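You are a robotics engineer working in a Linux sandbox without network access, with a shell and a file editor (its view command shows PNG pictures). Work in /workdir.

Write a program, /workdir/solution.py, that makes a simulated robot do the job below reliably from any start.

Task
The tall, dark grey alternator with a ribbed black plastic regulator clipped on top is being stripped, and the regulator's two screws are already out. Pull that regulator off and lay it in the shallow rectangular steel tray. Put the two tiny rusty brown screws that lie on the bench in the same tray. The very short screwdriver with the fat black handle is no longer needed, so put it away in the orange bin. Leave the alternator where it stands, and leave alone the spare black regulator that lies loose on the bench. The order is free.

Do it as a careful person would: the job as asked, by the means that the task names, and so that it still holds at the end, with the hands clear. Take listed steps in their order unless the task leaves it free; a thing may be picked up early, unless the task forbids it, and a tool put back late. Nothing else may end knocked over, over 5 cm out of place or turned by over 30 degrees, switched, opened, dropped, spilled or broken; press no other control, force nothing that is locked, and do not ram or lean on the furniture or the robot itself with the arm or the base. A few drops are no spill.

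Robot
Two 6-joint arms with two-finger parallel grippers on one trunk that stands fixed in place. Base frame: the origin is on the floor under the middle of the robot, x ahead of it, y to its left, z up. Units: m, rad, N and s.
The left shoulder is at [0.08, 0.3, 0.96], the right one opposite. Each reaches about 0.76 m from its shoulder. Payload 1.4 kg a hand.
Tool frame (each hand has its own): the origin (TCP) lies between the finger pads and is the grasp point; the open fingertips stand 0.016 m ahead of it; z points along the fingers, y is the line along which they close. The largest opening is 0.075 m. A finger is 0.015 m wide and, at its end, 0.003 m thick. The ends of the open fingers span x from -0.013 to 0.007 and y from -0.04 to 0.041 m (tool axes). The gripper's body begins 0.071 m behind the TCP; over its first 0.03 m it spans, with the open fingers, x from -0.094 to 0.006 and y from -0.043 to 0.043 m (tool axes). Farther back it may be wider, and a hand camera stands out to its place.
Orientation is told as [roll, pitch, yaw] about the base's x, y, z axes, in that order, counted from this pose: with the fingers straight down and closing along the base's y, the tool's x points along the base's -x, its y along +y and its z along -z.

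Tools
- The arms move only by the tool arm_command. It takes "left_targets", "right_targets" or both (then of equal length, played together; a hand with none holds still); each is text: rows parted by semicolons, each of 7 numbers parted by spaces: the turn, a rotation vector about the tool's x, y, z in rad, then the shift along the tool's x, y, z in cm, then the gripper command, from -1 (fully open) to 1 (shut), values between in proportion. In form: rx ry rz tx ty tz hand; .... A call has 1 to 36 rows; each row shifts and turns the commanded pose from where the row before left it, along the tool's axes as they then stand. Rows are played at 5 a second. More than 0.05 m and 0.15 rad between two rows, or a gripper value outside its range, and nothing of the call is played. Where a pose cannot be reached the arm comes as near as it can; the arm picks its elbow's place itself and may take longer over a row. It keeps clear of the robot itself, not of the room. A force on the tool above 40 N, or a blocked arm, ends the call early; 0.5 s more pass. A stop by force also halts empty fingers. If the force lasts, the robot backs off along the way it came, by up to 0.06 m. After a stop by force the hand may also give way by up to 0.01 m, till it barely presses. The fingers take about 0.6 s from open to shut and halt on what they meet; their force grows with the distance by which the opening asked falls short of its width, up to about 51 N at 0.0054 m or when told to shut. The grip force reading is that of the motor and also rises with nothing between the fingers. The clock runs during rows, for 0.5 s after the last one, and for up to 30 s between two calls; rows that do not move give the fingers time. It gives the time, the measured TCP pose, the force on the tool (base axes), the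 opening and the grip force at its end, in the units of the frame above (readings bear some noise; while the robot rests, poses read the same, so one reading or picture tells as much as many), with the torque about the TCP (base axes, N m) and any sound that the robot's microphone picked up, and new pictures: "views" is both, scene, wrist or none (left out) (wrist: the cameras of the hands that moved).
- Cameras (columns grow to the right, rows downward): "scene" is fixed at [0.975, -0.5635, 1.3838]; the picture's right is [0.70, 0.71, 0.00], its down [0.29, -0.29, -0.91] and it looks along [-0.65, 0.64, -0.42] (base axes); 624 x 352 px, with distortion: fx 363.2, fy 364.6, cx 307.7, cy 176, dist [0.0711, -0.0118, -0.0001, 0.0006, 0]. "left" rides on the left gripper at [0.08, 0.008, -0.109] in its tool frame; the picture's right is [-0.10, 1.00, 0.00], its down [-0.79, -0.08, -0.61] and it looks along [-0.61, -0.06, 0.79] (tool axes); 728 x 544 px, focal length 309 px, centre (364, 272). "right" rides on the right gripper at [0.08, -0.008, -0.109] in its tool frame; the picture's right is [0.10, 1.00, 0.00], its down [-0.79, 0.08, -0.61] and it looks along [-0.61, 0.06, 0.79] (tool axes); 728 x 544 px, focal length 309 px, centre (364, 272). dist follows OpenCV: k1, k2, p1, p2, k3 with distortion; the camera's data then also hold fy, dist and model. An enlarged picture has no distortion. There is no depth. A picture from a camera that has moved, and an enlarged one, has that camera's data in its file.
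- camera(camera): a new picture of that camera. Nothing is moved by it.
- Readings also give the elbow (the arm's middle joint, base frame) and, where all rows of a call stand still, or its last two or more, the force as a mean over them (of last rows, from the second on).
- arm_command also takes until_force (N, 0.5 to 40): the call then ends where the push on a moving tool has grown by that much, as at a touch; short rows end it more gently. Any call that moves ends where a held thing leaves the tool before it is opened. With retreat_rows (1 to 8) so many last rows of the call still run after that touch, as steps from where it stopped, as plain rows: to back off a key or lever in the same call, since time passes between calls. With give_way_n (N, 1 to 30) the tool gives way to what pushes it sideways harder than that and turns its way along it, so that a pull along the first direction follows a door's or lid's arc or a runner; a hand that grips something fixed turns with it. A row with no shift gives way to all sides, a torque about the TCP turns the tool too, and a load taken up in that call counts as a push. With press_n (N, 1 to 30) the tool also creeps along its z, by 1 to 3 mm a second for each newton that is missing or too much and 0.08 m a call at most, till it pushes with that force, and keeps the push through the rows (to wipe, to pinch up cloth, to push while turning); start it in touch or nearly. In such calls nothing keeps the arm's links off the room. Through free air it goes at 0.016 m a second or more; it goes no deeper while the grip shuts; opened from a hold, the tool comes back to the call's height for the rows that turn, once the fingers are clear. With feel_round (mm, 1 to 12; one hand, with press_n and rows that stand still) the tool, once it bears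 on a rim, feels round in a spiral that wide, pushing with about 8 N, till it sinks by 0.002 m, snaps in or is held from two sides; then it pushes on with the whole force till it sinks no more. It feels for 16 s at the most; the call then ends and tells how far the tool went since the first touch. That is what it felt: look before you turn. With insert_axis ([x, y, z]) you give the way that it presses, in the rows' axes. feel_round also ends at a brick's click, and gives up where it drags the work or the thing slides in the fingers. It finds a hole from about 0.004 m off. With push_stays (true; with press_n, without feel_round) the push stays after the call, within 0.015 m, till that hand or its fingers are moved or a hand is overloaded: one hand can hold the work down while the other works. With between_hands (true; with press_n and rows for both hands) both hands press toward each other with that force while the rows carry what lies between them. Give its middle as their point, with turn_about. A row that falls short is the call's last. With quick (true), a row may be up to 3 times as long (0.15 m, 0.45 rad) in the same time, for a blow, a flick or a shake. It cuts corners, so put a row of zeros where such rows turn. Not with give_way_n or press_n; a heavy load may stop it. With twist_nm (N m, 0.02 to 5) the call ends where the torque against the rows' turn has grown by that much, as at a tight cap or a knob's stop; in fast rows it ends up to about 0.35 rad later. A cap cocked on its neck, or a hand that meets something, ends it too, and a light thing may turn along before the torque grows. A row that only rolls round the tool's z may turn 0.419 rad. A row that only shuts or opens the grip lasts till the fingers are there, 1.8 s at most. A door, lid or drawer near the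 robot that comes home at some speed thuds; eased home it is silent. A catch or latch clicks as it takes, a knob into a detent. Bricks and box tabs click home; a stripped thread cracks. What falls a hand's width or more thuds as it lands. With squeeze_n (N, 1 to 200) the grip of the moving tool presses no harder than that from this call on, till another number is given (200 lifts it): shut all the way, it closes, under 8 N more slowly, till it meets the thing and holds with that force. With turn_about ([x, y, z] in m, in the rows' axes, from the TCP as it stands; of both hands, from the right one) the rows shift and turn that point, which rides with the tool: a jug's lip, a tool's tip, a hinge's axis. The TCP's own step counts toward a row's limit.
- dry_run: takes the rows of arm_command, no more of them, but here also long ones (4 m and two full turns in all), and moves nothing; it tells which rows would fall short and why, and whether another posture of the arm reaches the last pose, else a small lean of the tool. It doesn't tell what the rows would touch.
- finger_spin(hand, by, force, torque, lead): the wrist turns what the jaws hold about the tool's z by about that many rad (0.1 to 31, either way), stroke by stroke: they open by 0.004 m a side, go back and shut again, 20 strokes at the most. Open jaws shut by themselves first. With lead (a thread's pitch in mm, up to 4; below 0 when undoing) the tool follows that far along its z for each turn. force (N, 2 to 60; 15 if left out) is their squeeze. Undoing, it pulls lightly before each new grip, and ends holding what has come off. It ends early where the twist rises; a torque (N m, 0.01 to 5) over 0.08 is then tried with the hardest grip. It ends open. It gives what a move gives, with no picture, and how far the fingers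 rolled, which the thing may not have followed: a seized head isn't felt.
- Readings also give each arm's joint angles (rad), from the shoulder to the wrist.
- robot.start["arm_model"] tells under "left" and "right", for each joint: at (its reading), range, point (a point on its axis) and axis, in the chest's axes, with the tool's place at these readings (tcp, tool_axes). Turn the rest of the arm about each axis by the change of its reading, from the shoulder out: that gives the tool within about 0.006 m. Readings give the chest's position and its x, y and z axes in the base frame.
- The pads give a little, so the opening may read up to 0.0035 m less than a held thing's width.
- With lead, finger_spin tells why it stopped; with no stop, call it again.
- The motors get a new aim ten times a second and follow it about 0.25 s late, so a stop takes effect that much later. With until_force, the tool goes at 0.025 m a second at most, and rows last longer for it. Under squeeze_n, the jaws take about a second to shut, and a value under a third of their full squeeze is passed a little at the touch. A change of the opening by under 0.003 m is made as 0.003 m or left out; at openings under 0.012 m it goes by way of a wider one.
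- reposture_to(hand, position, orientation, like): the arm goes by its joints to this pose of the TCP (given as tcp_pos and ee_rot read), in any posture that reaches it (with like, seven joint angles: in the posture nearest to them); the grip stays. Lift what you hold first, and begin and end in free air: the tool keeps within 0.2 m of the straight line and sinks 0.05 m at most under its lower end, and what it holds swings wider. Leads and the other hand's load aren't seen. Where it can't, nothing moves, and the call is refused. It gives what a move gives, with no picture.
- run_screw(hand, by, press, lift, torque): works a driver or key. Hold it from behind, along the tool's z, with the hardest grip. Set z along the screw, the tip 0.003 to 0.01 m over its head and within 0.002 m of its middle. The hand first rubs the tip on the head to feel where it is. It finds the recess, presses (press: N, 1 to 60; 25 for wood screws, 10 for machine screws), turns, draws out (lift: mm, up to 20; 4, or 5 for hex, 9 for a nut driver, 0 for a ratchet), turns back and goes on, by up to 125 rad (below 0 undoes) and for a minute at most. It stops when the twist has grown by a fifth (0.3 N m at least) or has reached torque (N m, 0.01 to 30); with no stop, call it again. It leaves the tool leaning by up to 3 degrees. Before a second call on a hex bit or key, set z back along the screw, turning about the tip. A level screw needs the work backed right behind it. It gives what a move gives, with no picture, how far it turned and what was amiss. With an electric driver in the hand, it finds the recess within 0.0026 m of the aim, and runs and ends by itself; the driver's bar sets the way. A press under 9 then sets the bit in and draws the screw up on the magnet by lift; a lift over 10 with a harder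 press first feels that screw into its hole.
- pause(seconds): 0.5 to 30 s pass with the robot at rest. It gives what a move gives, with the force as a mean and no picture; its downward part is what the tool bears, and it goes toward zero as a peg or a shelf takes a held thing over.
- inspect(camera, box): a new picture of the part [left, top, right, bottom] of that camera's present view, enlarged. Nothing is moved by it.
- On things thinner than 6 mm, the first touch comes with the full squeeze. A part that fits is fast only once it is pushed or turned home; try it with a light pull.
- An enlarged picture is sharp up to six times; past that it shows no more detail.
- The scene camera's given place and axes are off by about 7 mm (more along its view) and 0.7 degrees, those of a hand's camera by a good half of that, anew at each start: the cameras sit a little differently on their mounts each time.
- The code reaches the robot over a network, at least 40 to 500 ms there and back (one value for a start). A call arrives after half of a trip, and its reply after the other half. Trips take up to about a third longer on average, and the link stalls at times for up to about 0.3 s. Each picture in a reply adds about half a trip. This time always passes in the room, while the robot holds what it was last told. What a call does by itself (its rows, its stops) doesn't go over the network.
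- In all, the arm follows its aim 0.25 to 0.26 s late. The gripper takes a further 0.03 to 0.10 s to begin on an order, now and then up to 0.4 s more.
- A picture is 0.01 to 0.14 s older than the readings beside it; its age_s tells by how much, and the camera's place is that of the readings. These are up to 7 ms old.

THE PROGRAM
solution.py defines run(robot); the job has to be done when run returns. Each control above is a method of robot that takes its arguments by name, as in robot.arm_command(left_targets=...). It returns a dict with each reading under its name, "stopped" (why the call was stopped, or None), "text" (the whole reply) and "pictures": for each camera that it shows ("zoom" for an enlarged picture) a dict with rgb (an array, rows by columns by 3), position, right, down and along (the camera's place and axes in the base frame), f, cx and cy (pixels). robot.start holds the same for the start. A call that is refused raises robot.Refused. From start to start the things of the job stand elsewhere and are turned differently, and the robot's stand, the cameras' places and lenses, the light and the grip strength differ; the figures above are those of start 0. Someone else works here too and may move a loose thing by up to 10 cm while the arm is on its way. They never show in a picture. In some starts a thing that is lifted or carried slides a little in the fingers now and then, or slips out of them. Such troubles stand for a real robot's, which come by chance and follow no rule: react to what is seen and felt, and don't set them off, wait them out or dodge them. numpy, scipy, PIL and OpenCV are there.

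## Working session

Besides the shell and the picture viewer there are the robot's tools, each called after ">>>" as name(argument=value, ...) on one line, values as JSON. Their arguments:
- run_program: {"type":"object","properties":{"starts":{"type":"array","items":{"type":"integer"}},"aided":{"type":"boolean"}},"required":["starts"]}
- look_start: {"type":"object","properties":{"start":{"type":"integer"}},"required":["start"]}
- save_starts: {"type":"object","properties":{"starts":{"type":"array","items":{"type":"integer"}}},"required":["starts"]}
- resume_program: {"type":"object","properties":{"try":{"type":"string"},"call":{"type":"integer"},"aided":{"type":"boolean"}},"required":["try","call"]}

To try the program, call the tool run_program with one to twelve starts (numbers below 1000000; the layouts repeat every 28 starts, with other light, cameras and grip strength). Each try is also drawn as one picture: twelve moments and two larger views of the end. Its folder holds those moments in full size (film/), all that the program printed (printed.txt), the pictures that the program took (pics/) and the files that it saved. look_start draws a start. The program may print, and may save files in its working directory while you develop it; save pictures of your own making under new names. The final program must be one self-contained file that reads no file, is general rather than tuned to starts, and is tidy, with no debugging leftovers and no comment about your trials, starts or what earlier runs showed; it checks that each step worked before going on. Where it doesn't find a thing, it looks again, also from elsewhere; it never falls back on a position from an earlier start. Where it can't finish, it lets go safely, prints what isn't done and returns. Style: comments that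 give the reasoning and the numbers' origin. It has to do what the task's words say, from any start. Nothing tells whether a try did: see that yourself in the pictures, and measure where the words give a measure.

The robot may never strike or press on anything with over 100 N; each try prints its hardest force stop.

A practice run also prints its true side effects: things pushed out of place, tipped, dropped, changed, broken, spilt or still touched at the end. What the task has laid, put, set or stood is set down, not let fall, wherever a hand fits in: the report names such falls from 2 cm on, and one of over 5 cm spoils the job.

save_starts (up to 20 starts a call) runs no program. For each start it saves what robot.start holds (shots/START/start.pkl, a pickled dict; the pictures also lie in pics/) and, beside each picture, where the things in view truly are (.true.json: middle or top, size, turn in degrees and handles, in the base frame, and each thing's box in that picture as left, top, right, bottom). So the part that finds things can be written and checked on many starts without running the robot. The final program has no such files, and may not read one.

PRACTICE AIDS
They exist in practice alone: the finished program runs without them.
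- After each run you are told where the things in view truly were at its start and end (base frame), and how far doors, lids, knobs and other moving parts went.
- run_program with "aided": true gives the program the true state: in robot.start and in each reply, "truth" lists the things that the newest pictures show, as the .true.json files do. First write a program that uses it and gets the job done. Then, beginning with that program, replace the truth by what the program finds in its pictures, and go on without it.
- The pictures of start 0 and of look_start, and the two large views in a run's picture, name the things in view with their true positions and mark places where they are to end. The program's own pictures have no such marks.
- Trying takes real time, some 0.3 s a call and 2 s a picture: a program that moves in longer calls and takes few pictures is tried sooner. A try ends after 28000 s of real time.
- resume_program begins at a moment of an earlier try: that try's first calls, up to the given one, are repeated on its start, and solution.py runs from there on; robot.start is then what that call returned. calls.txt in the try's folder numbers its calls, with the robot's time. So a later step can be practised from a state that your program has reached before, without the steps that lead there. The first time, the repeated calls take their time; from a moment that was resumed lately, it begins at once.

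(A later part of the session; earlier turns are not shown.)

```bash
cd /workdir && ls && cat build.sh && cat dev.py && cat e1.py && cat load.py
```

```text
ba.py
ba0.pkl
ba1.pkl
ba2.py
ba3.py
build.sh
dev.py
e1.py
explore_lib.py
fing.py
fing2.py
fitsag.py
kin.py
load.py
mont.py
mt.py
pics
reach.py
runs
shots
solution.py
src
start0
tab.py
tcal.py
v
#!/bin/sh
# dev build: src + dev helpers + extra files
cat src/*.py dev.py "$@" > solution.py
import pickle
np.set_printoptions(linewidth=170,suppress=True,precision=1)
LOGF=[]
def log(*a):
    if not LOGF: LOGF.append(open('log.txt','w'))
    print(*a,file=LOGF[0],flush=True)
def pack(v): return dict(rgb=v.rgb,axes=v.axes,place=v.place,f=v.focal,cx=v.centre[0]+.5,cy=v.centre[1]+.5,clear=v.clear.astype(np.uint8))
def unpack(d):
    v=View(d,d['axes'],d['place']);v.clear=d['clear'].astype(np.float32);return v
def run(robot):
    H=[Hand(robot,s) for s in('left','right')];L,R=H;shots=[]
    for h in H:
        h.move([0.33,h.tip[1],0.98],tool_axes(0,10*DEG))
    for h in H:
        s=survey(h);log('fingers',h.find_fingers(s),h.mount_shift*1e3);shots+=[(h,*x) for x in s]
    bench=calibrate(H,shots);log('bench %.4f'%bench,len(calibrate.debug[0]),np.median(calibrate.debug[1]))
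    for h in H: log(h.errors[:6]/DEG,h.errors[6:9]*1e3,h.errors[9:]/DEG)
    D={'bench':bench,'survey':[pack(h.view(p,r)) for h,p,r in shots],'truth':robot.start.get('truth'),'raw':[(h.side,p,vars(r)) for h,p,r in shots],'start':robot.start}
    T={t['name']:t for t in robot.start['truth'] if 'centre' in t}
    reg=np.array(T['worn regulator']['centre']);o=reg-[0.548,0.036,1.022]
    def shot(h,tip,head,lean,P,rad,key):
        while not h.reaches(tip,tool_axes(head*DEG,lean*DEG)): lean+=2
        h.move(tip,tool_axes(head*DEG,lean*DEG),rest=1);v=h.look();z=h.zoom(v,P,rad);D.setdefault(key,[]).append((pack(v),pack(z)));log(key,lean)
    shot(R,reg+[-.05,-.03,.055],20,35,reg,.05,'reg')
    shot(R,reg+[-.02,-.005,.04],12,40,reg,.05,'reg')
    shot(R,[.40,-.1,1.08],20,25,o+[.56,-.125,.89],.1,'tray')
    shot(R,o+[.52,-.125,.98],10,15,o+[.56,-.125,.89],.08,'tray')
    shot(R,o+[.48,-.07,.93],20,12,o+[.46,-.07,.89],.04,'screw')
    R.move([.40,-.1,1.08],tool_axes(.3,.45));R.move([.35,-.3,1.08],tool_axes(0,.4))
    shot(L,reg+[0.0,.04,.055],-35,35,reg,.05,'reg')
    shot(L,o+[.52,.23,1.06],-10,30,o+[.6,.237,.896],.08,'driver')
    shot(L,o+[.585,.237,.96],0,20,o+[.6,.237,.896],.06,'driver')
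    if robot.start['left_tcp_pos'][0]>0:
        lean=15
        tip=o+[.535,.235,0];tip[2]=bench+.04
        while not L.reaches(tip+[0,0,.02],tool_axes(0,lean*DEG)): lean+=2
        A=tool_axes(0,lean*DEG);L.move(tip,A);L.settle(tip,A)
        tip[2]=bench+.007;L.move(tip,A,0.04);L.settle(tip,A)
        for i in range(10):
            L.send(L.aim[0]-[0,0,.0015],L.aim[1],.02,rest=1);log('down',(L.tip-tip+[0,0,.007])*1e3,(L.aim[0]-L.reading.position)*1e3,L.reading.force)
        L.move(tip+[0,0,.03],A)
    pickle.dump(D,open('data.pkl','wb'))
import glob,pickle,time,sys,json
for f in sorted(glob.glob('/workdir/src/*.py'))+['/workdir/dev.py']: exec(compile(open(f).read(),f,'exec'))
log=print
class Fake: pass
def fake(s=0):
    rb=Fake();rb.start=pickle.load(open(f'/workdir/shots/{s}/start.pkl','rb'));return rb
```

```bash
cd /workdir && cat src/a_geometry.py src/b_views.py
```

```text
import itertools

import cv2
import numpy as np
from scipy.optimize import least_squares
from scipy.sparse import coo_matrix
from scipy.sparse.csgraph import connected_components
from scipy.spatial.transform import Rotation

MM = 0.001
DEG = np.pi / 180
UP = np.array([0.0, 0.0, 1.0])
FINGERS_DOWN = np.diag([-1.0, 1.0, -1.0])  # the tool's axes at roll = pitch = yaw = 0


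class Trouble(Exception):
    """A step did not work; the text says what was seen or felt."""


# ---------------------------------------------------------------- geometry

def turn(vector):
    return cv2.Rodrigues(np.asarray(vector, float))[0]


def turn_vector(matrix):
    return Rotation.from_matrix(matrix).as_rotvec()


def nearest_rotation(columns):
    return Rotation.from_matrix(np.array(columns, float).T).as_matrix()


def unit(vectors):
    return vectors / (np.linalg.norm(vectors, axis=-1, keepdims=True) + 1e-12)


def distance(a, b):
    return float(np.linalg.norm(np.subtract(a, b)))


def wrap(angle, period=2 * np.pi):
    return (angle + period / 2) % period - period / 2


def tool_axes(heading, lean):
    """Fingers leaning from straight down toward a heading; they close level, across it."""
    return turn([0, 0, heading]) @ turn([0, -lean, 0]) @ FINGERS_DOWN


def placed(points, poses):
    """Points (n, 3) of a thing at each pose [x, y, z, yaw] of (..., 4): gives (..., n, 3)."""
    poses = np.asarray(poses, float)[..., None, :]
    c, s = np.cos(poses[..., 3]), np.sin(poses[..., 3])
    x, y, z = np.asarray(points, float).reshape(-1, 3).T
    return np.stack([c * x - s * y, s * x + c * y, z + 0 * c], -1) + poses[..., :3]


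def in_frame(points, pose):
    """The reverse of placed, for one pose."""
    return (np.asarray(points) - pose[:3]) @ turn([0, 0, pose[3]])


def grid(*axes):
    return np.array(list(itertools.product(*axes)), float)


def climb(score, start, steps, rounds=4):
    """Pattern search for the top of score, which rates many candidates at once."""
    best = np.array(start, float)
    moves = np.unique(grid(*[(-s, 0, s) for s in steps]), axis=0)
    for _ in range(rounds):
        for _ in range(6):
            rating = score(best + moves)
            move = moves[rating.argmax()]
            best = best + move
            if not move.any():
                break
        moves = moves / 2
    return best, float(rating.max())


class Kinematics:
    """An arm's joint chain as robot.start describes it."""

    def __init__(self, model, chest):
        self.joints = [i for i, (low, high) in enumerate(model["range"]) if high > low]
        self.home = np.array(model["at"])[self.joints]
        self.limits = np.array(model["range"])[self.joints]
        self.points = np.array(model["point"])[self.joints] + chest
        self.axes = unit(np.array(model["axis"])[self.joints])
        self.tcp = np.array(model["tcp"]) + chest
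        self.tool = nearest_rotation(model["tool_axes"])
        self.shoulder = self.points[0]

    def forward(self, angles):
        """The TCP, the tool's axes, and a point and the axis of each joint."""
        axes, shift, pivots, spins = np.eye(3), np.zeros(3), [], []
        for point, axis, change in zip(self.points, self.axes, angles - self.home):
            pivots.append(axes @ point + shift)
            spins.append(axes @ axis)
            axes = axes @ turn(axis * change)
            shift = pivots[-1] - axes @ point
        return axes @ self.tcp + shift, axes @ self.tool, np.array(pivots), np.array(spins)

    def inverse(self, position, axes, angles, zeros=0):
        """Joint angles for a pose by damped Newton steps, or None if it is out of reach."""
        lever = 0.2  # about the hand's length: weighs radians against metres
        for _ in range(30):
            tcp, tool, pivots, spins = self.forward(angles)
            miss = np.r_[position - tcp, lever * turn_vector(axes @ tool.T)]
            if np.linalg.norm(miss) < 0.1 * MM:
                return angles
            jacobian = np.c_[np.cross(spins, tcp - pivots), lever * spins].T
            step = jacobian.T @ np.linalg.solve(jacobian @ jacobian.T + 2e-5 * np.eye(6), miss)
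            step *= min(1, 0.4 / np.abs(step).max())
            angles = np.clip(angles + step - zeros, *(self.limits + [0.03, -0.03]).T) + zeros
        return None


# ---------------------------------------------------------------- pictures

def edge_field(grey, blur):
    """Edge direction as a doubled-angle vector of length 0..1, so light-to-dark and dark-to-light
    count alike and clutter averages to zero. On the logarithm, black parts show their edges too."""
    smooth = cv2.GaussianBlur(np.log(grey + 25), (0, 0), blur)
    gx, gy = (cv2.Sobel(smooth, cv2.CV_32F, *d) * blur / 8 for d in ((1, 0), (0, 1)))
    size = np.hypot(gx, gy) + 1e-6
    weight = 1 / (size * (size + 0.06))  # half weight at a step of about 15 %
    return np.dstack([(gx * gx - gy * gy) * weight, 2 * gx * gy * weight])


def sample(image, pixels):
    flat = pixels.reshape(-1, 1, 2).astype(np.float32)
    parts = [cv2.remap(image, flat[i:i + 30000], None, cv2.INTER_LINEAR)  # remap's size limit
             for i in range(0, len(flat), 30000)]
    return np.concatenate(parts).reshape(pixels.shape[:-1] + image.shape[2:])


def box_corners(xs, ys, zs):
    return grid(xs, ys, zs)


def gripper_blocks(opening):
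    """Convex blocks in tool axes: two wedge fingers and the body behind them."""
    half = opening / 2
    finger = np.r_[box_corners((-0.003, 0.007), (half - MM, half + 0.003), (0.016,)),
                   box_corners((-0.06, 0.007), (half - MM, half + 0.032), (-0.056,))]
    body = box_corners((-0.094, 0.007), (-half - 0.032, half + 0.032), (-0.1, -0.054))
    case = box_corners((-0.08, 0.007), (-0.045, 0.045), (-0.1, -0.06))
    return [finger, finger * [1, -1, 1], np.r_[body, case]]


class View:
    """A hand camera's picture and where it was taken from."""

    def __init__(self, picture, axes, place):
        self.rgb = np.ascontiguousarray(picture["rgb"][..., :3])
        self.grey = self.rgb.mean(2, dtype=np.float32)
        self.axes, self.place, self.focal = axes, place, picture["f"]
        self.centre = np.array([picture["cx"], picture["cy"]]) - 0.5  # pixel i spans i..i+1
        self.clear = np.ones(self.grey.shape, np.float32)
        self.fields = {}

    def hide(self, points):
        """Leave out what a convex block in front of the camera covers."""
        outline = cv2.convexHull(np.clip(self.pixels(points), -9999, 9999).astype(np.int32))
        cv2.fillConvexPoly(self.clear, outline, 0)
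        cv2.polylines(self.clear, [outline], True, 0, 9)
        self.fields.clear()

    def pixels(self, points):
        local = (points - self.place) @ self.axes
        return local[..., :2] / np.maximum(local[..., 2:], 0.01) * self.focal + self.centre

    def rays(self, pixels):
        flat = (np.asarray(pixels, float) - self.centre) / self.focal
        return unit(np.concatenate([flat, np.ones_like(flat[..., :1])], -1) @ self.axes.T)

    def sees(self, points):
        return sample(self.clear, self.pixels(points))

    def field(self, blur):
        if blur not in self.fields:
            self.fields[blur] = edge_field(self.grey, blur) * self.clear[..., None]
        return self.fields[blur]

    def edge_match(self, points, tangents, blur):
        """For each model point: 1 on a strong edge that runs its way, -1 on one across it."""
        pixels = self.pixels(points)
        du, dv = np.moveaxis(unit(self.pixels(points + 0.1 * MM * tangents) - pixels), -1, 0)
        field = sample(self.field(blur), pixels)
        return field[..., 0] * (dv * dv - du * du) - field[..., 1] * 2 * du * dv


class Outline:
    """Edges of a model as evenly spaced points with their directions."""

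    def __init__(self, lines, spacing):
        points, tangents = [], []
        for line in map(np.array, lines):
            for a, b in zip(line[:-1], line[1:]):
                count = max(1, round(distance(a, b) / spacing))
                points += [a + (b - a) * (i + 0.5) / count for i in range(count)]
                tangents += [unit(b - a)] * count
        self.points, self.tangents = np.array(points), np.array(tangents)

    def match(self, views, poses, blur):
        """Mean edge match of the model at each pose, over the points that the views see."""
        points = placed(self.points, poses)
        tangents = placed(self.tangents, np.asarray(poses) * [0, 0, 0, 1])
        total = sum(v.edge_match(points, tangents, blur).sum(-1) for v in views)
        seen = sum(v.sees(points).sum(-1) for v in views)
        return total / np.maximum(seen, 0.7 * len(self.points))
```

```bash
cd /workdir && cat src/c_hand.py src/e_survey.py
```

```text
# ---------------------------------------------------------------- hands

# What the motors cannot read, as hand pictures showed it: the links sag by so many rad per metre
# of the hand's lever, and trail the motors by a little play.
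SAG = np.array([0, 0.029, 0.004, 0.047, 0.013, 0.021])
PLAY = np.array([0.14, 0.04, 0.02, 0, 0.09, 0.04]) * DEG
WIDEST = 0.075
# The fingertips' middle, and the edges of an open finger that its camera sees (tool axes).
TIP = np.array([0.002, 0, 0.016])
FINGER_EDGES = [
    [(7, 38.2, 14.7), (7, 39.3, 14.7), (7, 41.4, 5), (7, 43.4, -8), (7, 47.5, -20),
     (7, 54.1, -35), (7, 60.2, -50)],
    [(-3, 37.5, 16), (-8, 36.9, 8), (-12.9, 36.5, 0), (-20.4, 36.3, -12), (-28.4, 36.4, -25)]]


class Reading:
    """One arm's readings at one moment."""

    def __init__(self, reply, side, chain, before=None):
        self.position = np.array(reply[side + "_tcp_pos"], float)
        self.axes = Rotation.from_euler("xyz", reply[side + "_ee_rot"]).as_matrix() @ FINGERS_DOWN
        self.opening = reply[side + "_opening"]
        self.force = np.array(reply[side + "_ft_force"], float)
        # The pose reads steadier than the joints do, so the angles are refined from it.
        told = np.array(reply[side + "_joint angles"], float)[chain.joints]
        refined = chain.inverse(self.position, self.axes, told)
        self.angles = told if refined is None else refined
        self.slack = np.zeros(6) if before is None else np.clip(
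            before.slack - (self.angles - before.angles), -PLAY, PLAY)


class Hand:
    """An arm with its gripper and camera. Poses are true ones, as far as it is calibrated."""

    def __init__(self, robot, side):
        self.robot, self.side = robot, side
        self.chain = Kinematics(robot.start["arm_model"][side], robot.start["chest position"])
        self.errors = np.zeros(12)  # joint zeros, the arm's foot, the camera's turn on its mount
        self.mount_shift = np.zeros(3)
        self.reading = Reading(robot.start, side, self.chain)
        self.aim = self.reading.position, self.reading.axes
        self.grip = 1 - 2 * min(self.reading.opening / WIDEST, 1)

    def bend(self, angles):
        tcp, _, pivots, spins = self.chain.forward(angles)
        weight_at = (tcp + 2 * pivots[4]) / 3
        return self.errors[:6] + SAG * (np.cross(weight_at - pivots, -UP) * spins).sum(1)

    def true_pose(self, reading):
        read = self.chain.forward(reading.angles)
        true = self.chain.forward(reading.angles + self.bend(reading.angles) + reading.slack)
        return (reading.position + true[0] - read[0] + self.errors[6:9],
                true[1] @ read[1].T @ reading.axes)

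    @property
    def pose(self):
        return self.true_pose(self.reading)

    @property
    def tip(self):
        position, axes = self.pose
        return position + axes @ TIP

    def camera_pose(self, picture, reading):
        """The mount's turn is taken about the fingertips, since the camera sees where they are."""
        position, axes = self.true_pose(reading)
        given_axes, given_place = self.given_mount(picture, reading)
        twist = turn(self.errors[9:])
        place = TIP + twist @ (given_place + self.mount_shift - TIP)
        return axes @ twist @ given_axes, position + axes @ place

    @staticmethod
    def given_mount(picture, reading):
        axes = nearest_rotation([picture["right"], picture["down"], picture["along"]])
        return reading.axes.T @ axes, reading.axes.T @ (picture["position"] - reading.position)

    def view(self, picture, reading):
        view = View(picture, *self.camera_pose(picture, reading))
        position, axes = self.true_pose(reading)
        for block in gripper_blocks(reading.opening):
            view.hide(position + block @ axes.T)
        return view

    def find_fingers(self, shots):
        """Shift the camera on its mount till the open fingers' model lies on their edges, which
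        are the only ones to stay put from picture to picture."""
        lines = [np.array(line) * MM * [1, side, 1] for line in FINGER_EDGES for side in (1, -1)]
        fingers = Outline(lines, 1.5 * MM)
        views = [View(picture, *self.given_mount(picture, reading)) for picture, reading in shots]
        span = np.arange(-12, 12.1, 1.5) * MM  # three times the stated error of the mount
        trials = grid(span, span, span, [0])
        best = trials[fingers.match(views[:3], trials, 2).argmax()]
        best, rating = climb(lambda p: fingers.match(views, p, 1), best, [0.8 * MM] * 3 + [0])
        self.mount_shift = -best[:3]
        return rating

    def motor_pose(self, tip, axes):
        """The pose as the motors would read it with the fingertips truly there, if in reach."""
        angles = self.chain.inverse(tip - axes @ TIP - self.errors[6:9], axes,
                                    self.reading.angles, self.errors[:6])
        return None if angles is None else self.chain.forward(angles - self.bend(angles))[:2]

    def reaches(self, tip, axes, spare=0.012):
        """With room to spare, as the arm gives up a little before it is fully stretched."""
        outward = unit(tip - 0.2 * axes[:, 2] - self.chain.shoulder)
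        return self.motor_pose(tip + spare * outward, axes) is not None

    def send(self, position, axes, speed, rest=0, **options):
        """Play straight rows from the commanded pose to this one; returns the reply."""
        (start, now), rows = self.aim, []
        spin = turn_vector(now.T @ axes)
        count = int(np.ceil(max(distance(position, start) / (0.2 * speed),
                                np.linalg.norm(spin) / 0.1, 1)))
        count = min(count, 36 - rest)
        for _ in range(count):
            rows.append([*spin / count, *100 * now.T @ (position - start) / count, self.grip])
            now = now @ turn(spin / count)
        rows += [[0] * 6 + [self.grip]] * rest
        text = "; ".join(" ".join(f"{value:.5f}" for value in row) for row in rows)
        reply = self.robot.arm_command(**{self.side + "_targets": text, "views": "none", **options})
        self.reading = Reading(reply, self.side, self.chain, self.reading)
        self.aim = position, axes
        # A stop or a row out of reach leaves the command where the arm got to.
        if reply["stopped"] or distance(position, self.reading.position) > 0.02:
            self.aim = self.reading.position, self.reading.axes
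        return reply

    def move(self, tip, axes, speed=0.12, **options):
        target = self.motor_pose(np.asarray(tip, float), axes)
        if target is None:
            raise Trouble(f"the {self.side} arm does not reach {np.round(tip, 3)}")
        return self.send(*target, speed, **options)

    def settle(self, tip, axes, tolerance=MM):
        """Friction leaves the arm some millimetres off: command it further by what is missing."""
        for _ in range(5):
            miss, twist = tip - self.tip, turn_vector(axes @ self.pose[1].T)
            log('   settle', miss * 1e3, twist / DEG, (self.aim[0] - self.reading.position) * 1e3, self.reading.force)
            if np.linalg.norm(miss) < tolerance:
                break
            self.send(self.aim[0] + 0.8 * miss, self.aim[1], 0.02, rest=1)

    def set_opening(self, opening, **options):
        self.grip = 1 - 2 * opening / WIDEST
        return self.send(*self.aim, 0.02, rest=2, **options)

    def look(self):
        picture = self.robot.camera(camera=self.side)["pictures"][self.side]
        return self.view(picture, self.reading)

    def zoom(self, view, point, radius):
        """An enlarged picture of what lies round a point that the last view shows."""
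        middle = view.pixels(np.asarray(point, float))
        size = np.array(view.grey.shape[::-1])
        half = np.clip(view.focal * radius / distance(point, view.place), 50, 250) * size / size[1]
        middle = np.clip(middle, half, size - half)
        box = [int(edge) for edge in np.r_[middle - half, middle + half]]
        picture = self.robot.inspect(camera=self.side, box=box)["pictures"]["zoom"]
        return self.view(picture, self.reading)


# ---------------------------------------------------------------- survey

# Fingertip poses of the right hand (x, y, height over the shoulder, heading, lean) from which its
# camera covers the bench within reach; the left one's are mirrored. They differ in every joint,
# which the calibration needs, and stay above the alternator's top.
SURVEY = [(0.35, -0.30, 0.11, 0, 22), (0.44, -0.22, 0.11, -10, 32), (0.35, -0.17, 0.10, 15, 18),
          (0.46, -0.10, 0.11, 20, 36), (0.35, -0.08, 0.10, 50, 22), (0.41, -0.02, 0.11, 20, 36),
          (0.30, 0.00, 0.10, 30, 24)]


def survey(hand):
    """Pictures from all survey poses; the hand ends where it began them."""
    mirror = 1 if hand.side == "right" else -1
    shots = []
    for x, y, rise, heading, lean in SURVEY + SURVEY[:1]:
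        tip = [x, y * mirror, hand.chain.points[1, 2] + rise]
        last = len(shots) == len(SURVEY)
        reply = hand.move(tip, tool_axes(heading * mirror * DEG, lean * DEG), rest=1,
                          views="none" if last else "wrist")
        if not last:
            shots.append((reply["pictures"][hand.side], hand.reading))
    return shots
```

```bash
cd /workdir && cat src/d_calibration.py
```

```text
# ---------------------------------------------------------------- calibration

def features(view):
    """Camera rays to a picture's distinctive spots, and how each spot looks."""
    mask = cv2.erode(view.clear.astype(np.uint8), np.ones((15, 15), np.uint8))
    sift = cv2.SIFT_create(2500, contrastThreshold=0.02)
    keys, looks = sift.detectAndCompute(view.grey.astype(np.uint8), mask)
    pixels = np.array([key.pt for key in keys]) - 0.25  # SIFT's doubled picture shifts them
    return view.rays(pixels) @ view.axes, np.sqrt(looks / looks.sum(1, keepdims=True))


def shared_spots(first, second, focal):
    """Index pairs of the spots that look alike in two pictures and fit one camera motion."""
    likeness = first[1] @ second[1].T
    rows = np.arange(len(likeness))
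    two = np.argpartition(-likeness, 1, axis=1)[:, :2]
    gaps = np.sqrt(np.maximum(2 - 2 * likeness[rows[:, None], two], 0))
    sure = (gaps[:, 0] < 0.75 * gaps[:, 1]) & (likeness.argmax(0)[two[:, 0]] == rows)
    pairs = np.c_[rows, two[:, 0]][sure]
    if len(pairs) >= 20:
        a, b = first[0][pairs[:, 0]], second[0][pairs[:, 1]]
        _, fits = cv2.findEssentialMat(a[:, :2] / a[:, 2:], b[:, :2] / b[:, 2:], np.eye(3),
                                       cv2.RANSAC, 0.999, 1 / focal)
        if fits is not None and fits.sum() >= 16:
            return pairs[fits.ravel() > 0]
    return pairs[:0]


def sightings(views):
    """Every sighting of a spot that several pictures show: picture, camera ray, spot's number."""
    spots = [features(view) for view in views]
    counts = [len(rays) for rays, _ in spots]
    first = np.r_[0, np.cumsum(counts)]
    links = np.concatenate([shared_spots(spots[i], spots[j], views[i].focal) + first[[i, j]]
                            for i, j in itertools.combinations(range(len(views)), 2)
                            if distance(views[i].place, views[j].place) < 0.35])
    graph = coo_matrix((np.ones(len(links)), links.T), shape=(first[-1],) * 2)
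    spot = connected_components(graph, directed=False)[1]
    return np.repeat(np.arange(len(views)), counts), np.concatenate([s[0] for s in spots]), spot


def meeting_points(places, rays, spot):
    """For each spot, the point nearest to all its rays."""
    across = np.eye(3) - rays[:, :, None] * rays[:, None, :]
    terms = np.concatenate([across, across @ places[:, :, None]], 2).reshape(-1, 12)
    sums = np.stack([np.bincount(spot, term) for term in terms.T], 1).reshape(-1, 3, 4)
    return np.linalg.solve(sums[..., :3] + 1e-9 * np.eye(3), sums[..., 3:])[..., 0]


def on_bench(points, band):
    """The bench is the height at which most stains and other spots within reach lie."""
    near = (np.linalg.norm(points[:, :2], axis=1) < 0.85) & (np.abs(points[:, 2] - 0.8) < 0.25)
    heights = points[near, 2]
    crowd = (np.abs(heights[:, None] - heights) < band).sum(1)
    return near & (np.abs(points[:, 2] - heights[crowd.argmax()]) < 1.5 * band)


def calibrate(hands, shots):
    """Find both arms' errors from pictures of the bench, and return the bench's height.

    The readings are degrees off, but in a way that a few constants explain. These are chosen so
    that all rays to a spot meet. shots: (hand, picture, reading)."""
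    views = [hand.view(picture, reading) for hand, picture, reading in shots]
    all_shot, all_rays, all_spot = sightings(views)
    # The errors' usual sizes; the wrist's pitch carries most of the stated 2 to 6 degrees.
    usual = np.tile(np.r_[np.array([1, 1, 1, 4, 1, 1]) * DEG, [0.015] * 3, [0.3 * DEG] * 3], 2)

    def reconstruct(errors, chosen):
        for hand, part in zip(hands, np.split(errors * usual, 2)):
            hand.errors = part
        axes, places = map(np.array, zip(*[h.camera_pose(p, r) for h, p, r in shots]))
        shot, spot = all_shot[chosen], np.unique(all_spot[chosen], return_inverse=True)[1]
        rays = (axes[shot] @ all_rays[chosen][:, :, None])[..., 0]
        points = meeting_points(places[shot], rays, spot)
        return points, (unit(points[spot] - places[shot]) - rays) * views[0].focal, rays, spot

    def residuals(errors, chosen, tolerance):
        misfit = reconstruct(errors, chosen)[1].ravel() / tolerance
        # Pictures cannot tell where both arms stand as a whole; on the whole the TCPs read true.
        drift = np.mean([hand.true_pose(r)[0] - r.position for hand, _, r in shots], 0)
        return np.r_[np.sign(misfit) * np.sqrt(np.log1p(misfit ** 2)), 5 * errors, drift / MM]

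    errors, several = np.zeros(24), np.flatnonzero(np.bincount(all_spot)[all_spot] > 1)
    for tolerance in (8, 2, 0.7, 0.7):  # pixels; wrong matches count ever less
        points, misses, rays, spot = reconstruct(errors, several)
        mean_ray = np.stack([np.bincount(spot, r) / np.bincount(spot) for r in rays.T], 1)
        wide = np.linalg.norm(mean_ray, axis=1) < np.cos(3.5 * DEG)  # else its depth is vague
        wrong = np.bincount(spot, np.linalg.norm(misses, axis=1) > 4 * tolerance) > 0
        good = wide & ~wrong
        if good.sum() < 150:
            raise Trouble("the hand cameras' pictures have too little in common to calibrate on")
        chosen = several[good[spot]]
        errors = least_squares(residuals, errors, args=(chosen, tolerance), max_nfev=6).x
    points, misses, _, _ = reconstruct(errors, chosen)
    calibrate.debug = points, np.linalg.norm(misses, axis=1), []
    return float(np.median(points[on_bench(points, MM), 2]))
```

>>> run_program(starts=[28,3], aided=true)

```text
start 28: the program ran to its end; ended at 94 s after 67 calls; force stops 0; side effects: none; picture: runs/008_start28/film.png
truly, at the start (base frame, m): worn regulator middle [0.548, 0.036, 1.022], turned -78.0 degrees; regulator screw middle [0.463, -0.066, 0.886], turned -129.0 degrees; steel parts tray middle [0.56, -0.125, 0.891], turned 0.0 degrees; regulator screw middle [0.452, -0.028, 0.886], turned 103.0 degrees; stubby screwdriver middle [0.595, 0.237, 0.896], turned -90.0 degrees; orange parts bin middle [0.54, -0.25, 0.915], turned 0.0 degrees; red test lead middle [0.451, 0.185, 0.831]; red tool tin middle [0.521, 0.413, 0.892], turned -19.0 degrees; red test probe middle [0.484, 0.151, 0.885], turned -22.0 degrees; black test lead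 middle [0.451, 0.154, 0.806]; multimeter dial middle [0.603, 0.312, 0.915], turned to 0.0 degrees (shut -100.0, open 100.0); digital multimeter middle [0.612, 0.313, 0.901], turned -86.0 degrees; red tin lid middle [0.541, 0.469, 0.892], turned to 180.0 degrees (shut 0.0, open 180.0); black test probe middle [0.519, 0.089, 0.885], turned -26.0 degrees; cross-peen hammer middle [0.51, -0.535, 0.894], turned -102.0 degrees; spare regulator middle [0.637, 0.166, 0.894], turned -138.0 degrees
truly, at the end (base frame, m): worn regulator middle [0.548, 0.036, 1.022], turned -78.0 degrees; steel parts tray top [0.56, -0.125, 0.883], turned 0.0 degrees; regulator screw middle [0.463, -0.066, 0.886], turned -129.0 degrees; steel parts tray middle [0.56, -0.125, 0.891], turned 0.0 degrees; regulator screw middle [0.452, -0.028, 0.886], turned 103.0 degrees; stubby screwdriver middle [0.595, 0.237, 0.896], turned -90.0 degrees; orange parts bin middle [0.54, -0.25, 0.915], turned 0.0 degrees; red test probe middle [0.484, 0.151, 0.885], turned -22.0 degrees; multimeter dial middle [0.603, 0.312, 0.915], turned to 0.0 degrees (shut -100.0, open 100.0); digital multimeter middle [0.612, 0.313, 0.901], turned -86.0 degrees; spare regulator middle [0.637, 0.166, 0.894], turned -138.0 degrees; red test lead middle [0.451, 0.185, 0.831]; yellow hold button middle [0.628, 0.334, 0.912], slid to -0.0 (shut 0.0, open 0.002); black test probe middle [0.519, 0.089, 0.885], turned -26.0 degrees; black test lead middle [0.451, 0.154, 0.806]; flat bit middle [0.552, 0.396, 0.89], turned -113.0 degrees
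truly, parts that move: multimeter dial turns from -100 (shut) to 100 (open) degrees: 0 at the start, 0 to 0 on the way, 0 at the end; red tin lid turns from 0 (shut) to 180 (open) degrees: 180 at the start, 180 to 180 on the way, 180 at the end; small bench drawer slides from 0 (shut) to 320 (open) mm: 0 at the start, 0 to 0 on the way, 0 at the end; wrench socket turns from 0 (shut) to 360 (open) degrees: 0 at the start, 0 to 0 on the way, 0 at the end; wrench trigger slides from 0 (shut) to 7 (open) mm: -0 at the start, -0 to -0 on the way, -0 at the end; wrench direction switch slides from -3 (shut) to 3 (open) mm: -3 at the start, -3 to -3 on the way, -3 at the end; battery release button slides from 0 (shut) to 2 (open) mm: -0 at the start, -0 to -0 on the way, -0 at the end; yellow hold button slides from 0 (shut) to 2 (open) mm: -0 at the start, -0 to -0 on the way, -0 at the end

start 3: the program ran to its end; ended at 95 s after 62 calls; force stops 0; side effects: none; picture: runs/008_start3/film.png
truly, at the start (base frame, m): worn regulator middle [0.598, 0.086, 1.022], turned -78.0 degrees; steel parts tray top [0.61, -0.075, 0.883], turned 0.0 degrees; steel parts tray middle [0.61, -0.075, 0.891], turned 0.0 degrees; stubby screwdriver middle [0.645, 0.287, 0.896], turned -90.0 degrees; orange parts bin middle [0.59, -0.2, 0.915], turned 0.0 degrees; red test lead middle [0.501, 0.235, 0.831]; black test lead middle [0.501, 0.204, 0.806]; red test probe middle [0.534, 0.201, 0.885], turned -22.0 degrees; cross-peen hammer middle [0.56, -0.485, 0.894], turned -102.0 degrees; red tool tin middle [0.571, 0.463, 0.892], turned -19.0 degrees; black test probe middle [0.569, 0.139, 0.885], turned -26.0 degrees; cross bit middle [0.563, 0.474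, 0.89], turned -105.0 degrees; multimeter dial middle [0.653, 0.362, 0.915], turned to 0.0 degrees (shut -100.0, open 100.0); digital multimeter middle [0.662, 0.363, 0.901], turned -86.0 degrees; red tin lid middle [0.591, 0.519, 0.892], turned to 180.0 degrees (shut 0.0, open 180.0); spare regulator middle [0.687, 0.216, 0.894], turned -138.0 degrees
truly, at the end (base frame, m): worn regulator middle [0.598, 0.086, 1.022], turned -78.0 degrees; steel parts tray top [0.61, -0.075, 0.883], turned 0.0 degrees; regulator screw middle [0.505, -0.032, 0.886], turned -19.0 degrees; steel parts tray middle [0.61, -0.075, 0.891], turned 0.0 degrees; regulator screw middle [0.52, 0.0, 0.886], turned -90.0 degrees; stubby screwdriver middle [0.645, 0.287, 0.896], turned -90.0 degrees; orange parts bin middle [0.59, -0.2, 0.915], turned 0.0 degrees; multimeter dial middle [0.653, 0.362, 0.915], turned to 0.0 degrees (shut -100.0, open 100.0); red test probe middle [0.534, 0.201, 0.885], turned -22.0 degrees; digital multimeter middle [0.662, 0.363, 0.901], turned -86.0 degrees; spare regulator middle [0.687, 0.216, 0.894], turned -138.0 degrees; red test lead middle [0.501, 0.235, 0.831]; yellow hold button middle [0.678, 0.384, 0.912], slid to -0.0 (shut 0.0, open 0.002); black test probe middle [0.569, 0.139, 0.885], turned -26.0 degrees; flat bit middle [0.602, 0.446, 0.89], turned -113.0 degrees; black test lead middle [0.501, 0.204, 0.806]
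truly, parts that move: multimeter dial turns from -100 (shut) to 100 (open) degrees: 0 at the start, 0 to 0 on the way, 0 at the end; red tin lid turns from 0 (shut) to 180 (open) degrees: 180 at the start, 180 to 180 on the way, 180 at the end; small bench drawer slides from 0 (shut) to 320 (open) mm: 0 at the start, 0 to 0 on the way, 0 at the end; wrench socket turns from 0 (shut) to 360 (open) degrees: 0 at the start, 0 to 0 on the way, 0 at the end; wrench direction switch slides from -3 (shut) to 3 (open) mm: -3 at the start, -3 to -3 on the way, -3 at the end; wrench trigger slides from 0 (shut) to 7 (open) mm: -0 at the start, -0 to -0 on the way, -0 at the end; battery release button slides from 0 (shut) to 2 (open) mm: -0 at the start, -0 to -0 on the way, -0 at the end; yellow hold button slides from 0 (shut) to 2 (open) mm: -0 at the start, -0 to -0 on the way, -0 at the end
```

```bash
cd /workdir && cat runs/008_start*/log.txt; ls runs/008_start28 runs/008_start28/pics | head -60; cat mt.py
```

```text
fingers 0.4876532285060676 [-0.4 -1.2 -0.7]
fingers 0.41221800697698574 [-1.5 -0.1  3.2]
bench 0.8764 772 0.2894843444030148
[-0.   0.1 -0.3 -3.9 -0.8  0.5] [-14.4   9.6   3. ] [-0.3 -0.  -0.1]
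[-0.3  0.2 -0.1  2.4 -0.3  0.4] [8.5 2.1 2. ] [0.  0.4 0.1]
reg 43
reg 50
tray 25
tray 21
screw 12
reg 47
driver 32
driver 30
   settle [-3.5 -0.1 -6.1] [-0.2  1.3  0.3] [-3.1 -0.4 -5.2] [-12.1   2.   -3.1]
   settle [ 2.7 -1.1  6.6] [-0.4 -0.3  0.3] [-0.2 -1.4  1.6] [-3.2  0.4 -1.1]
   settle [ 0.7 -0.6 -1.7] [-0.3  0.1  0.1] [ 0.1 -0.9 -0.9] [-5.3  1.5 -1.9]
   settle [ 0.6 -0.6 -1.6] [-0.3  0.1  0.1] [ 0.7 -1.7 -2.1] [-5.3  1.  -0.2]
   settle [ 0.6 -0.6 -1.6] [-0.3  0.1  0.1] [ 1.  -1.9 -3.4] [-4.5  0.1 -0.6]
   settle [-1.6 -0.3 -6.1] [-0.2  0.6  0.2] [-1.4 -1.2 -6. ] [ 1.9 -0.8  1.3]
   settle [ 1.1 -0.7  2.3] [-0.3  0.1  0.2] [-0.1 -1.3 -2.7] [-0.4 -0.3  1.1]
   settle [ 1.1 -0.7  1.9] [-0.3  0.1  0.1] [ 0.7 -1.4 -1. ] [-3.3  0.1 -1.5]
   settle [-1.1 -0.3 -2. ] [-0.2  0.5  0.1] [-0.3 -1.1 -3.1] [-5.8  1.  -1.8]
   settle [-1.  -0.3 -1.8] [-0.2  0.5  0.1] [-1.  -1.2 -4.7] [-1.3  1.2  1. ]
down [-0.2  0.5  6.1] [-0.6 -1.4 -4.8] [ 0.8 -0.5  2.3]
down [-0.   0.5  5.5] [-0.8 -1.6 -5.4] [0.9 1.1 1.8]
down [-0.1  0.5  3.3] [-0.8 -1.5 -5.2] [ 0.3 -0.7  1.8]
down [0.4 0.4 2.9] [-1.3 -1.  -6. ] [ 0.2 -0.5  1. ]
down [0.1 0.2 0.7] [-1.  -0.8 -5.7] [ 2.1 -1.1  1.8]
down [0.3 0.2 0.6] [-1.4 -1.6 -6.7] [1.1 0.6 2.4]
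down [0.4 0.2 0.1] [-1.3 -1.5 -8.1] [ 5.8 -1.2  4.8]
down [0.2 0.1 0. ] [-1.2 -1.5 -9.5] [ 6.2 -0.2  5. ]
down [0.2 0.1 0. ] [ -1.2  -1.5 -11. ] [ 7.3 -0.4  7.1]
down [ 0.2  0.1 -0.1] [ -1.1  -1.1 -12.4] [ 6.6 -1.   7.1]
fingers 0.5157144783250007 [ 1.1 -0.4  9.5]
fingers 0.45558730160145544 [ 4.2 -0.7 -0.3]
bench 0.8749 863 0.2768543613351535
[-0.4  0.4 -0.1 -1.4 -2.2  0.4] [-3.9  4.5  4.5] [-0.5  0.3 -0.1]
[-0.2  0.6 -0.1 -0.8  0.3  2. ] [-4.5 -0.   5.1] [0.  0.2 0.2]
reg 57
reg 64
tray 25
tray 35
screw 28
reg 51
driver 38
driver 36
   settle [-5.  -3.4 -8.7] [0.  1.3 0.2] [-4.5 -2.3 -8.1] [-8.4  0.6 -2.1]
   settle [ 4.5 -1.2 14.9] [ 0.  -1.1  0.2] [-0.  -2.9  7.7] [7.2 0.9 0.9]
   settle [ 0.3  0.4 -6. ] [0.1 0.2 0.2] [ 0.  -2.2 -0.7] [-4.8  0.2 -1.7]
   settle [ 0.   0.6 -3.2] [0.1 0.3 0.3] [ 0.1 -1.8 -3.2] [ 2.7 -0.4  1.7]
   settle [-0.4  0.6 -2.7] [0.1 0.2 0.3] [-0.5 -1.3 -4.7] [ 0.9 -0.2  1.5]
   settle [ 0.5  0.6 -0. ] [ 0.1 -0.2  0.3] [ 0.4  1.  -0.2] [-1.9  0.4 -0.1]
down [ 0.2 -0.7  7.8] [-0.3  0.5 -2.1] [ 2.7 -0.5  1.3]
down [ 1.4 -0.7  7.2] [-1.3  0.  -2.7] [ 3.5 -0.1  1.7]
down [ 1.5 -0.7  5.1] [-1.5  0.  -2.8] [ 2.2 -0.1  0.5]
down [ 1.1 -0.7  3.1] [-1.2 -0.1 -2.3] [ 7.5 -0.2  2.6]
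down [ 1.4 -0.7  2.8] [-1.6 -0.1 -3. ] [-0.4 -0.1  1.3]
down [ 1.3 -0.7  0.8] [-1.4  0.1 -2.8] [0.1 0.9 1.3]
down [ 1.4 -0.7 -0.8] [-1.5 -0.1 -2.3] [4.4 0.1 2.4]
down [ 1.4 -0.7 -1.5] [-1.5  0.3 -3.7] [ 3.9 -0.2  1.8]
down [ 1.1 -0.7 -1.5] [-1.2  0.5 -5.1] [ 2.1 -0.1  2.3]
down [ 1.1 -0.7 -1.6] [-1.2  0.2 -6.5] [ 5.  -0.2  3.7]
runs/008_start28:
calls.txt
data.pkl
film
film.png
log.txt
pics
printed.txt
solution.py

runs/008_start28/pics:
000_left.json
000_left.png
000_right.json
000_right.png
000_scene.json
000_scene.png
003_left.json
003_left.png
004_left.json
004_left.png
006_left.json
006_left.png
007_left.json
007_left.png
008_left.json
008_left.png
010_left.json
010_left.png
011_left.json
011_left.png
014_right.json
014_right.png
015_right.json
015_right.png
016_right.json
016_right.png
018_right.json
018_right.png
019_right.json
019_right.png
020_right.json
020_right.png
022_right.json
022_right.png
027_right.json
027_right.png
028_zoom.json
028_zoom.png
030_right.json
030_right.png
031_zoom.json
031_zoom.png
033_right.json
033_right.png
034_zoom.json
034_zoom.png
037_right.json
037_right.png
038_zoom.json
import sys,cv2,numpy as np
# mt.py out cols scale rot files...
out,cols,sc,rot=sys.argv[1],int(sys.argv[2]),float(sys.argv[3]),int(sys.argv[4])
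ims=[]
for f in sys.argv[5:]:
    im=cv2.imread(f)
    if rot and 'scene' not in f: im=im[::-1,::-1].copy()
    im=cv2.resize(im,(int(728*sc),int(728*sc*im.shape[0]/im.shape[1])),interpolation=cv2.INTER_AREA if sc<1 else cv2.INTER_CUBIC)
    cv2.putText(im,'/'.join(f.split('/')[-3:]).replace('pics/','').replace('.png',''),(3,14),0,0.45,(0,255,255),1)
    ims.append(im)
H=max(i.shape[0] for i in ims)
ims=[np.pad(i,((0,H-i.shape[0]),(0,0),(0,0))) for i in ims]
while len(ims)%cols: ims.append(ims[0]*0)
cv2.imwrite(out,np.vstack([np.hstack(ims[i:i+cols]) for i in range(0,len(ims),cols)]))
```

```bash
cd /workdir && ls runs/008_start28/pics/*zoom.png; python3 mt.py v/a.png 2 1 1 $(ls runs/008_start28/pics/*zoom.png | sed -n '1p;2p;6p') runs/008_start28/pics/030_right.png
```

```text
runs/008_start28/pics/028_zoom.png
runs/008_start28/pics/031_zoom.png
runs/008_start28/pics/034_zoom.png
runs/008_start28/pics/038_zoom.png
runs/008_start28/pics/041_zoom.png
runs/008_start28/pics/047_zoom.png
runs/008_start28/pics/051_zoom.png
runs/008_start28/pics/054_zoom.png
```

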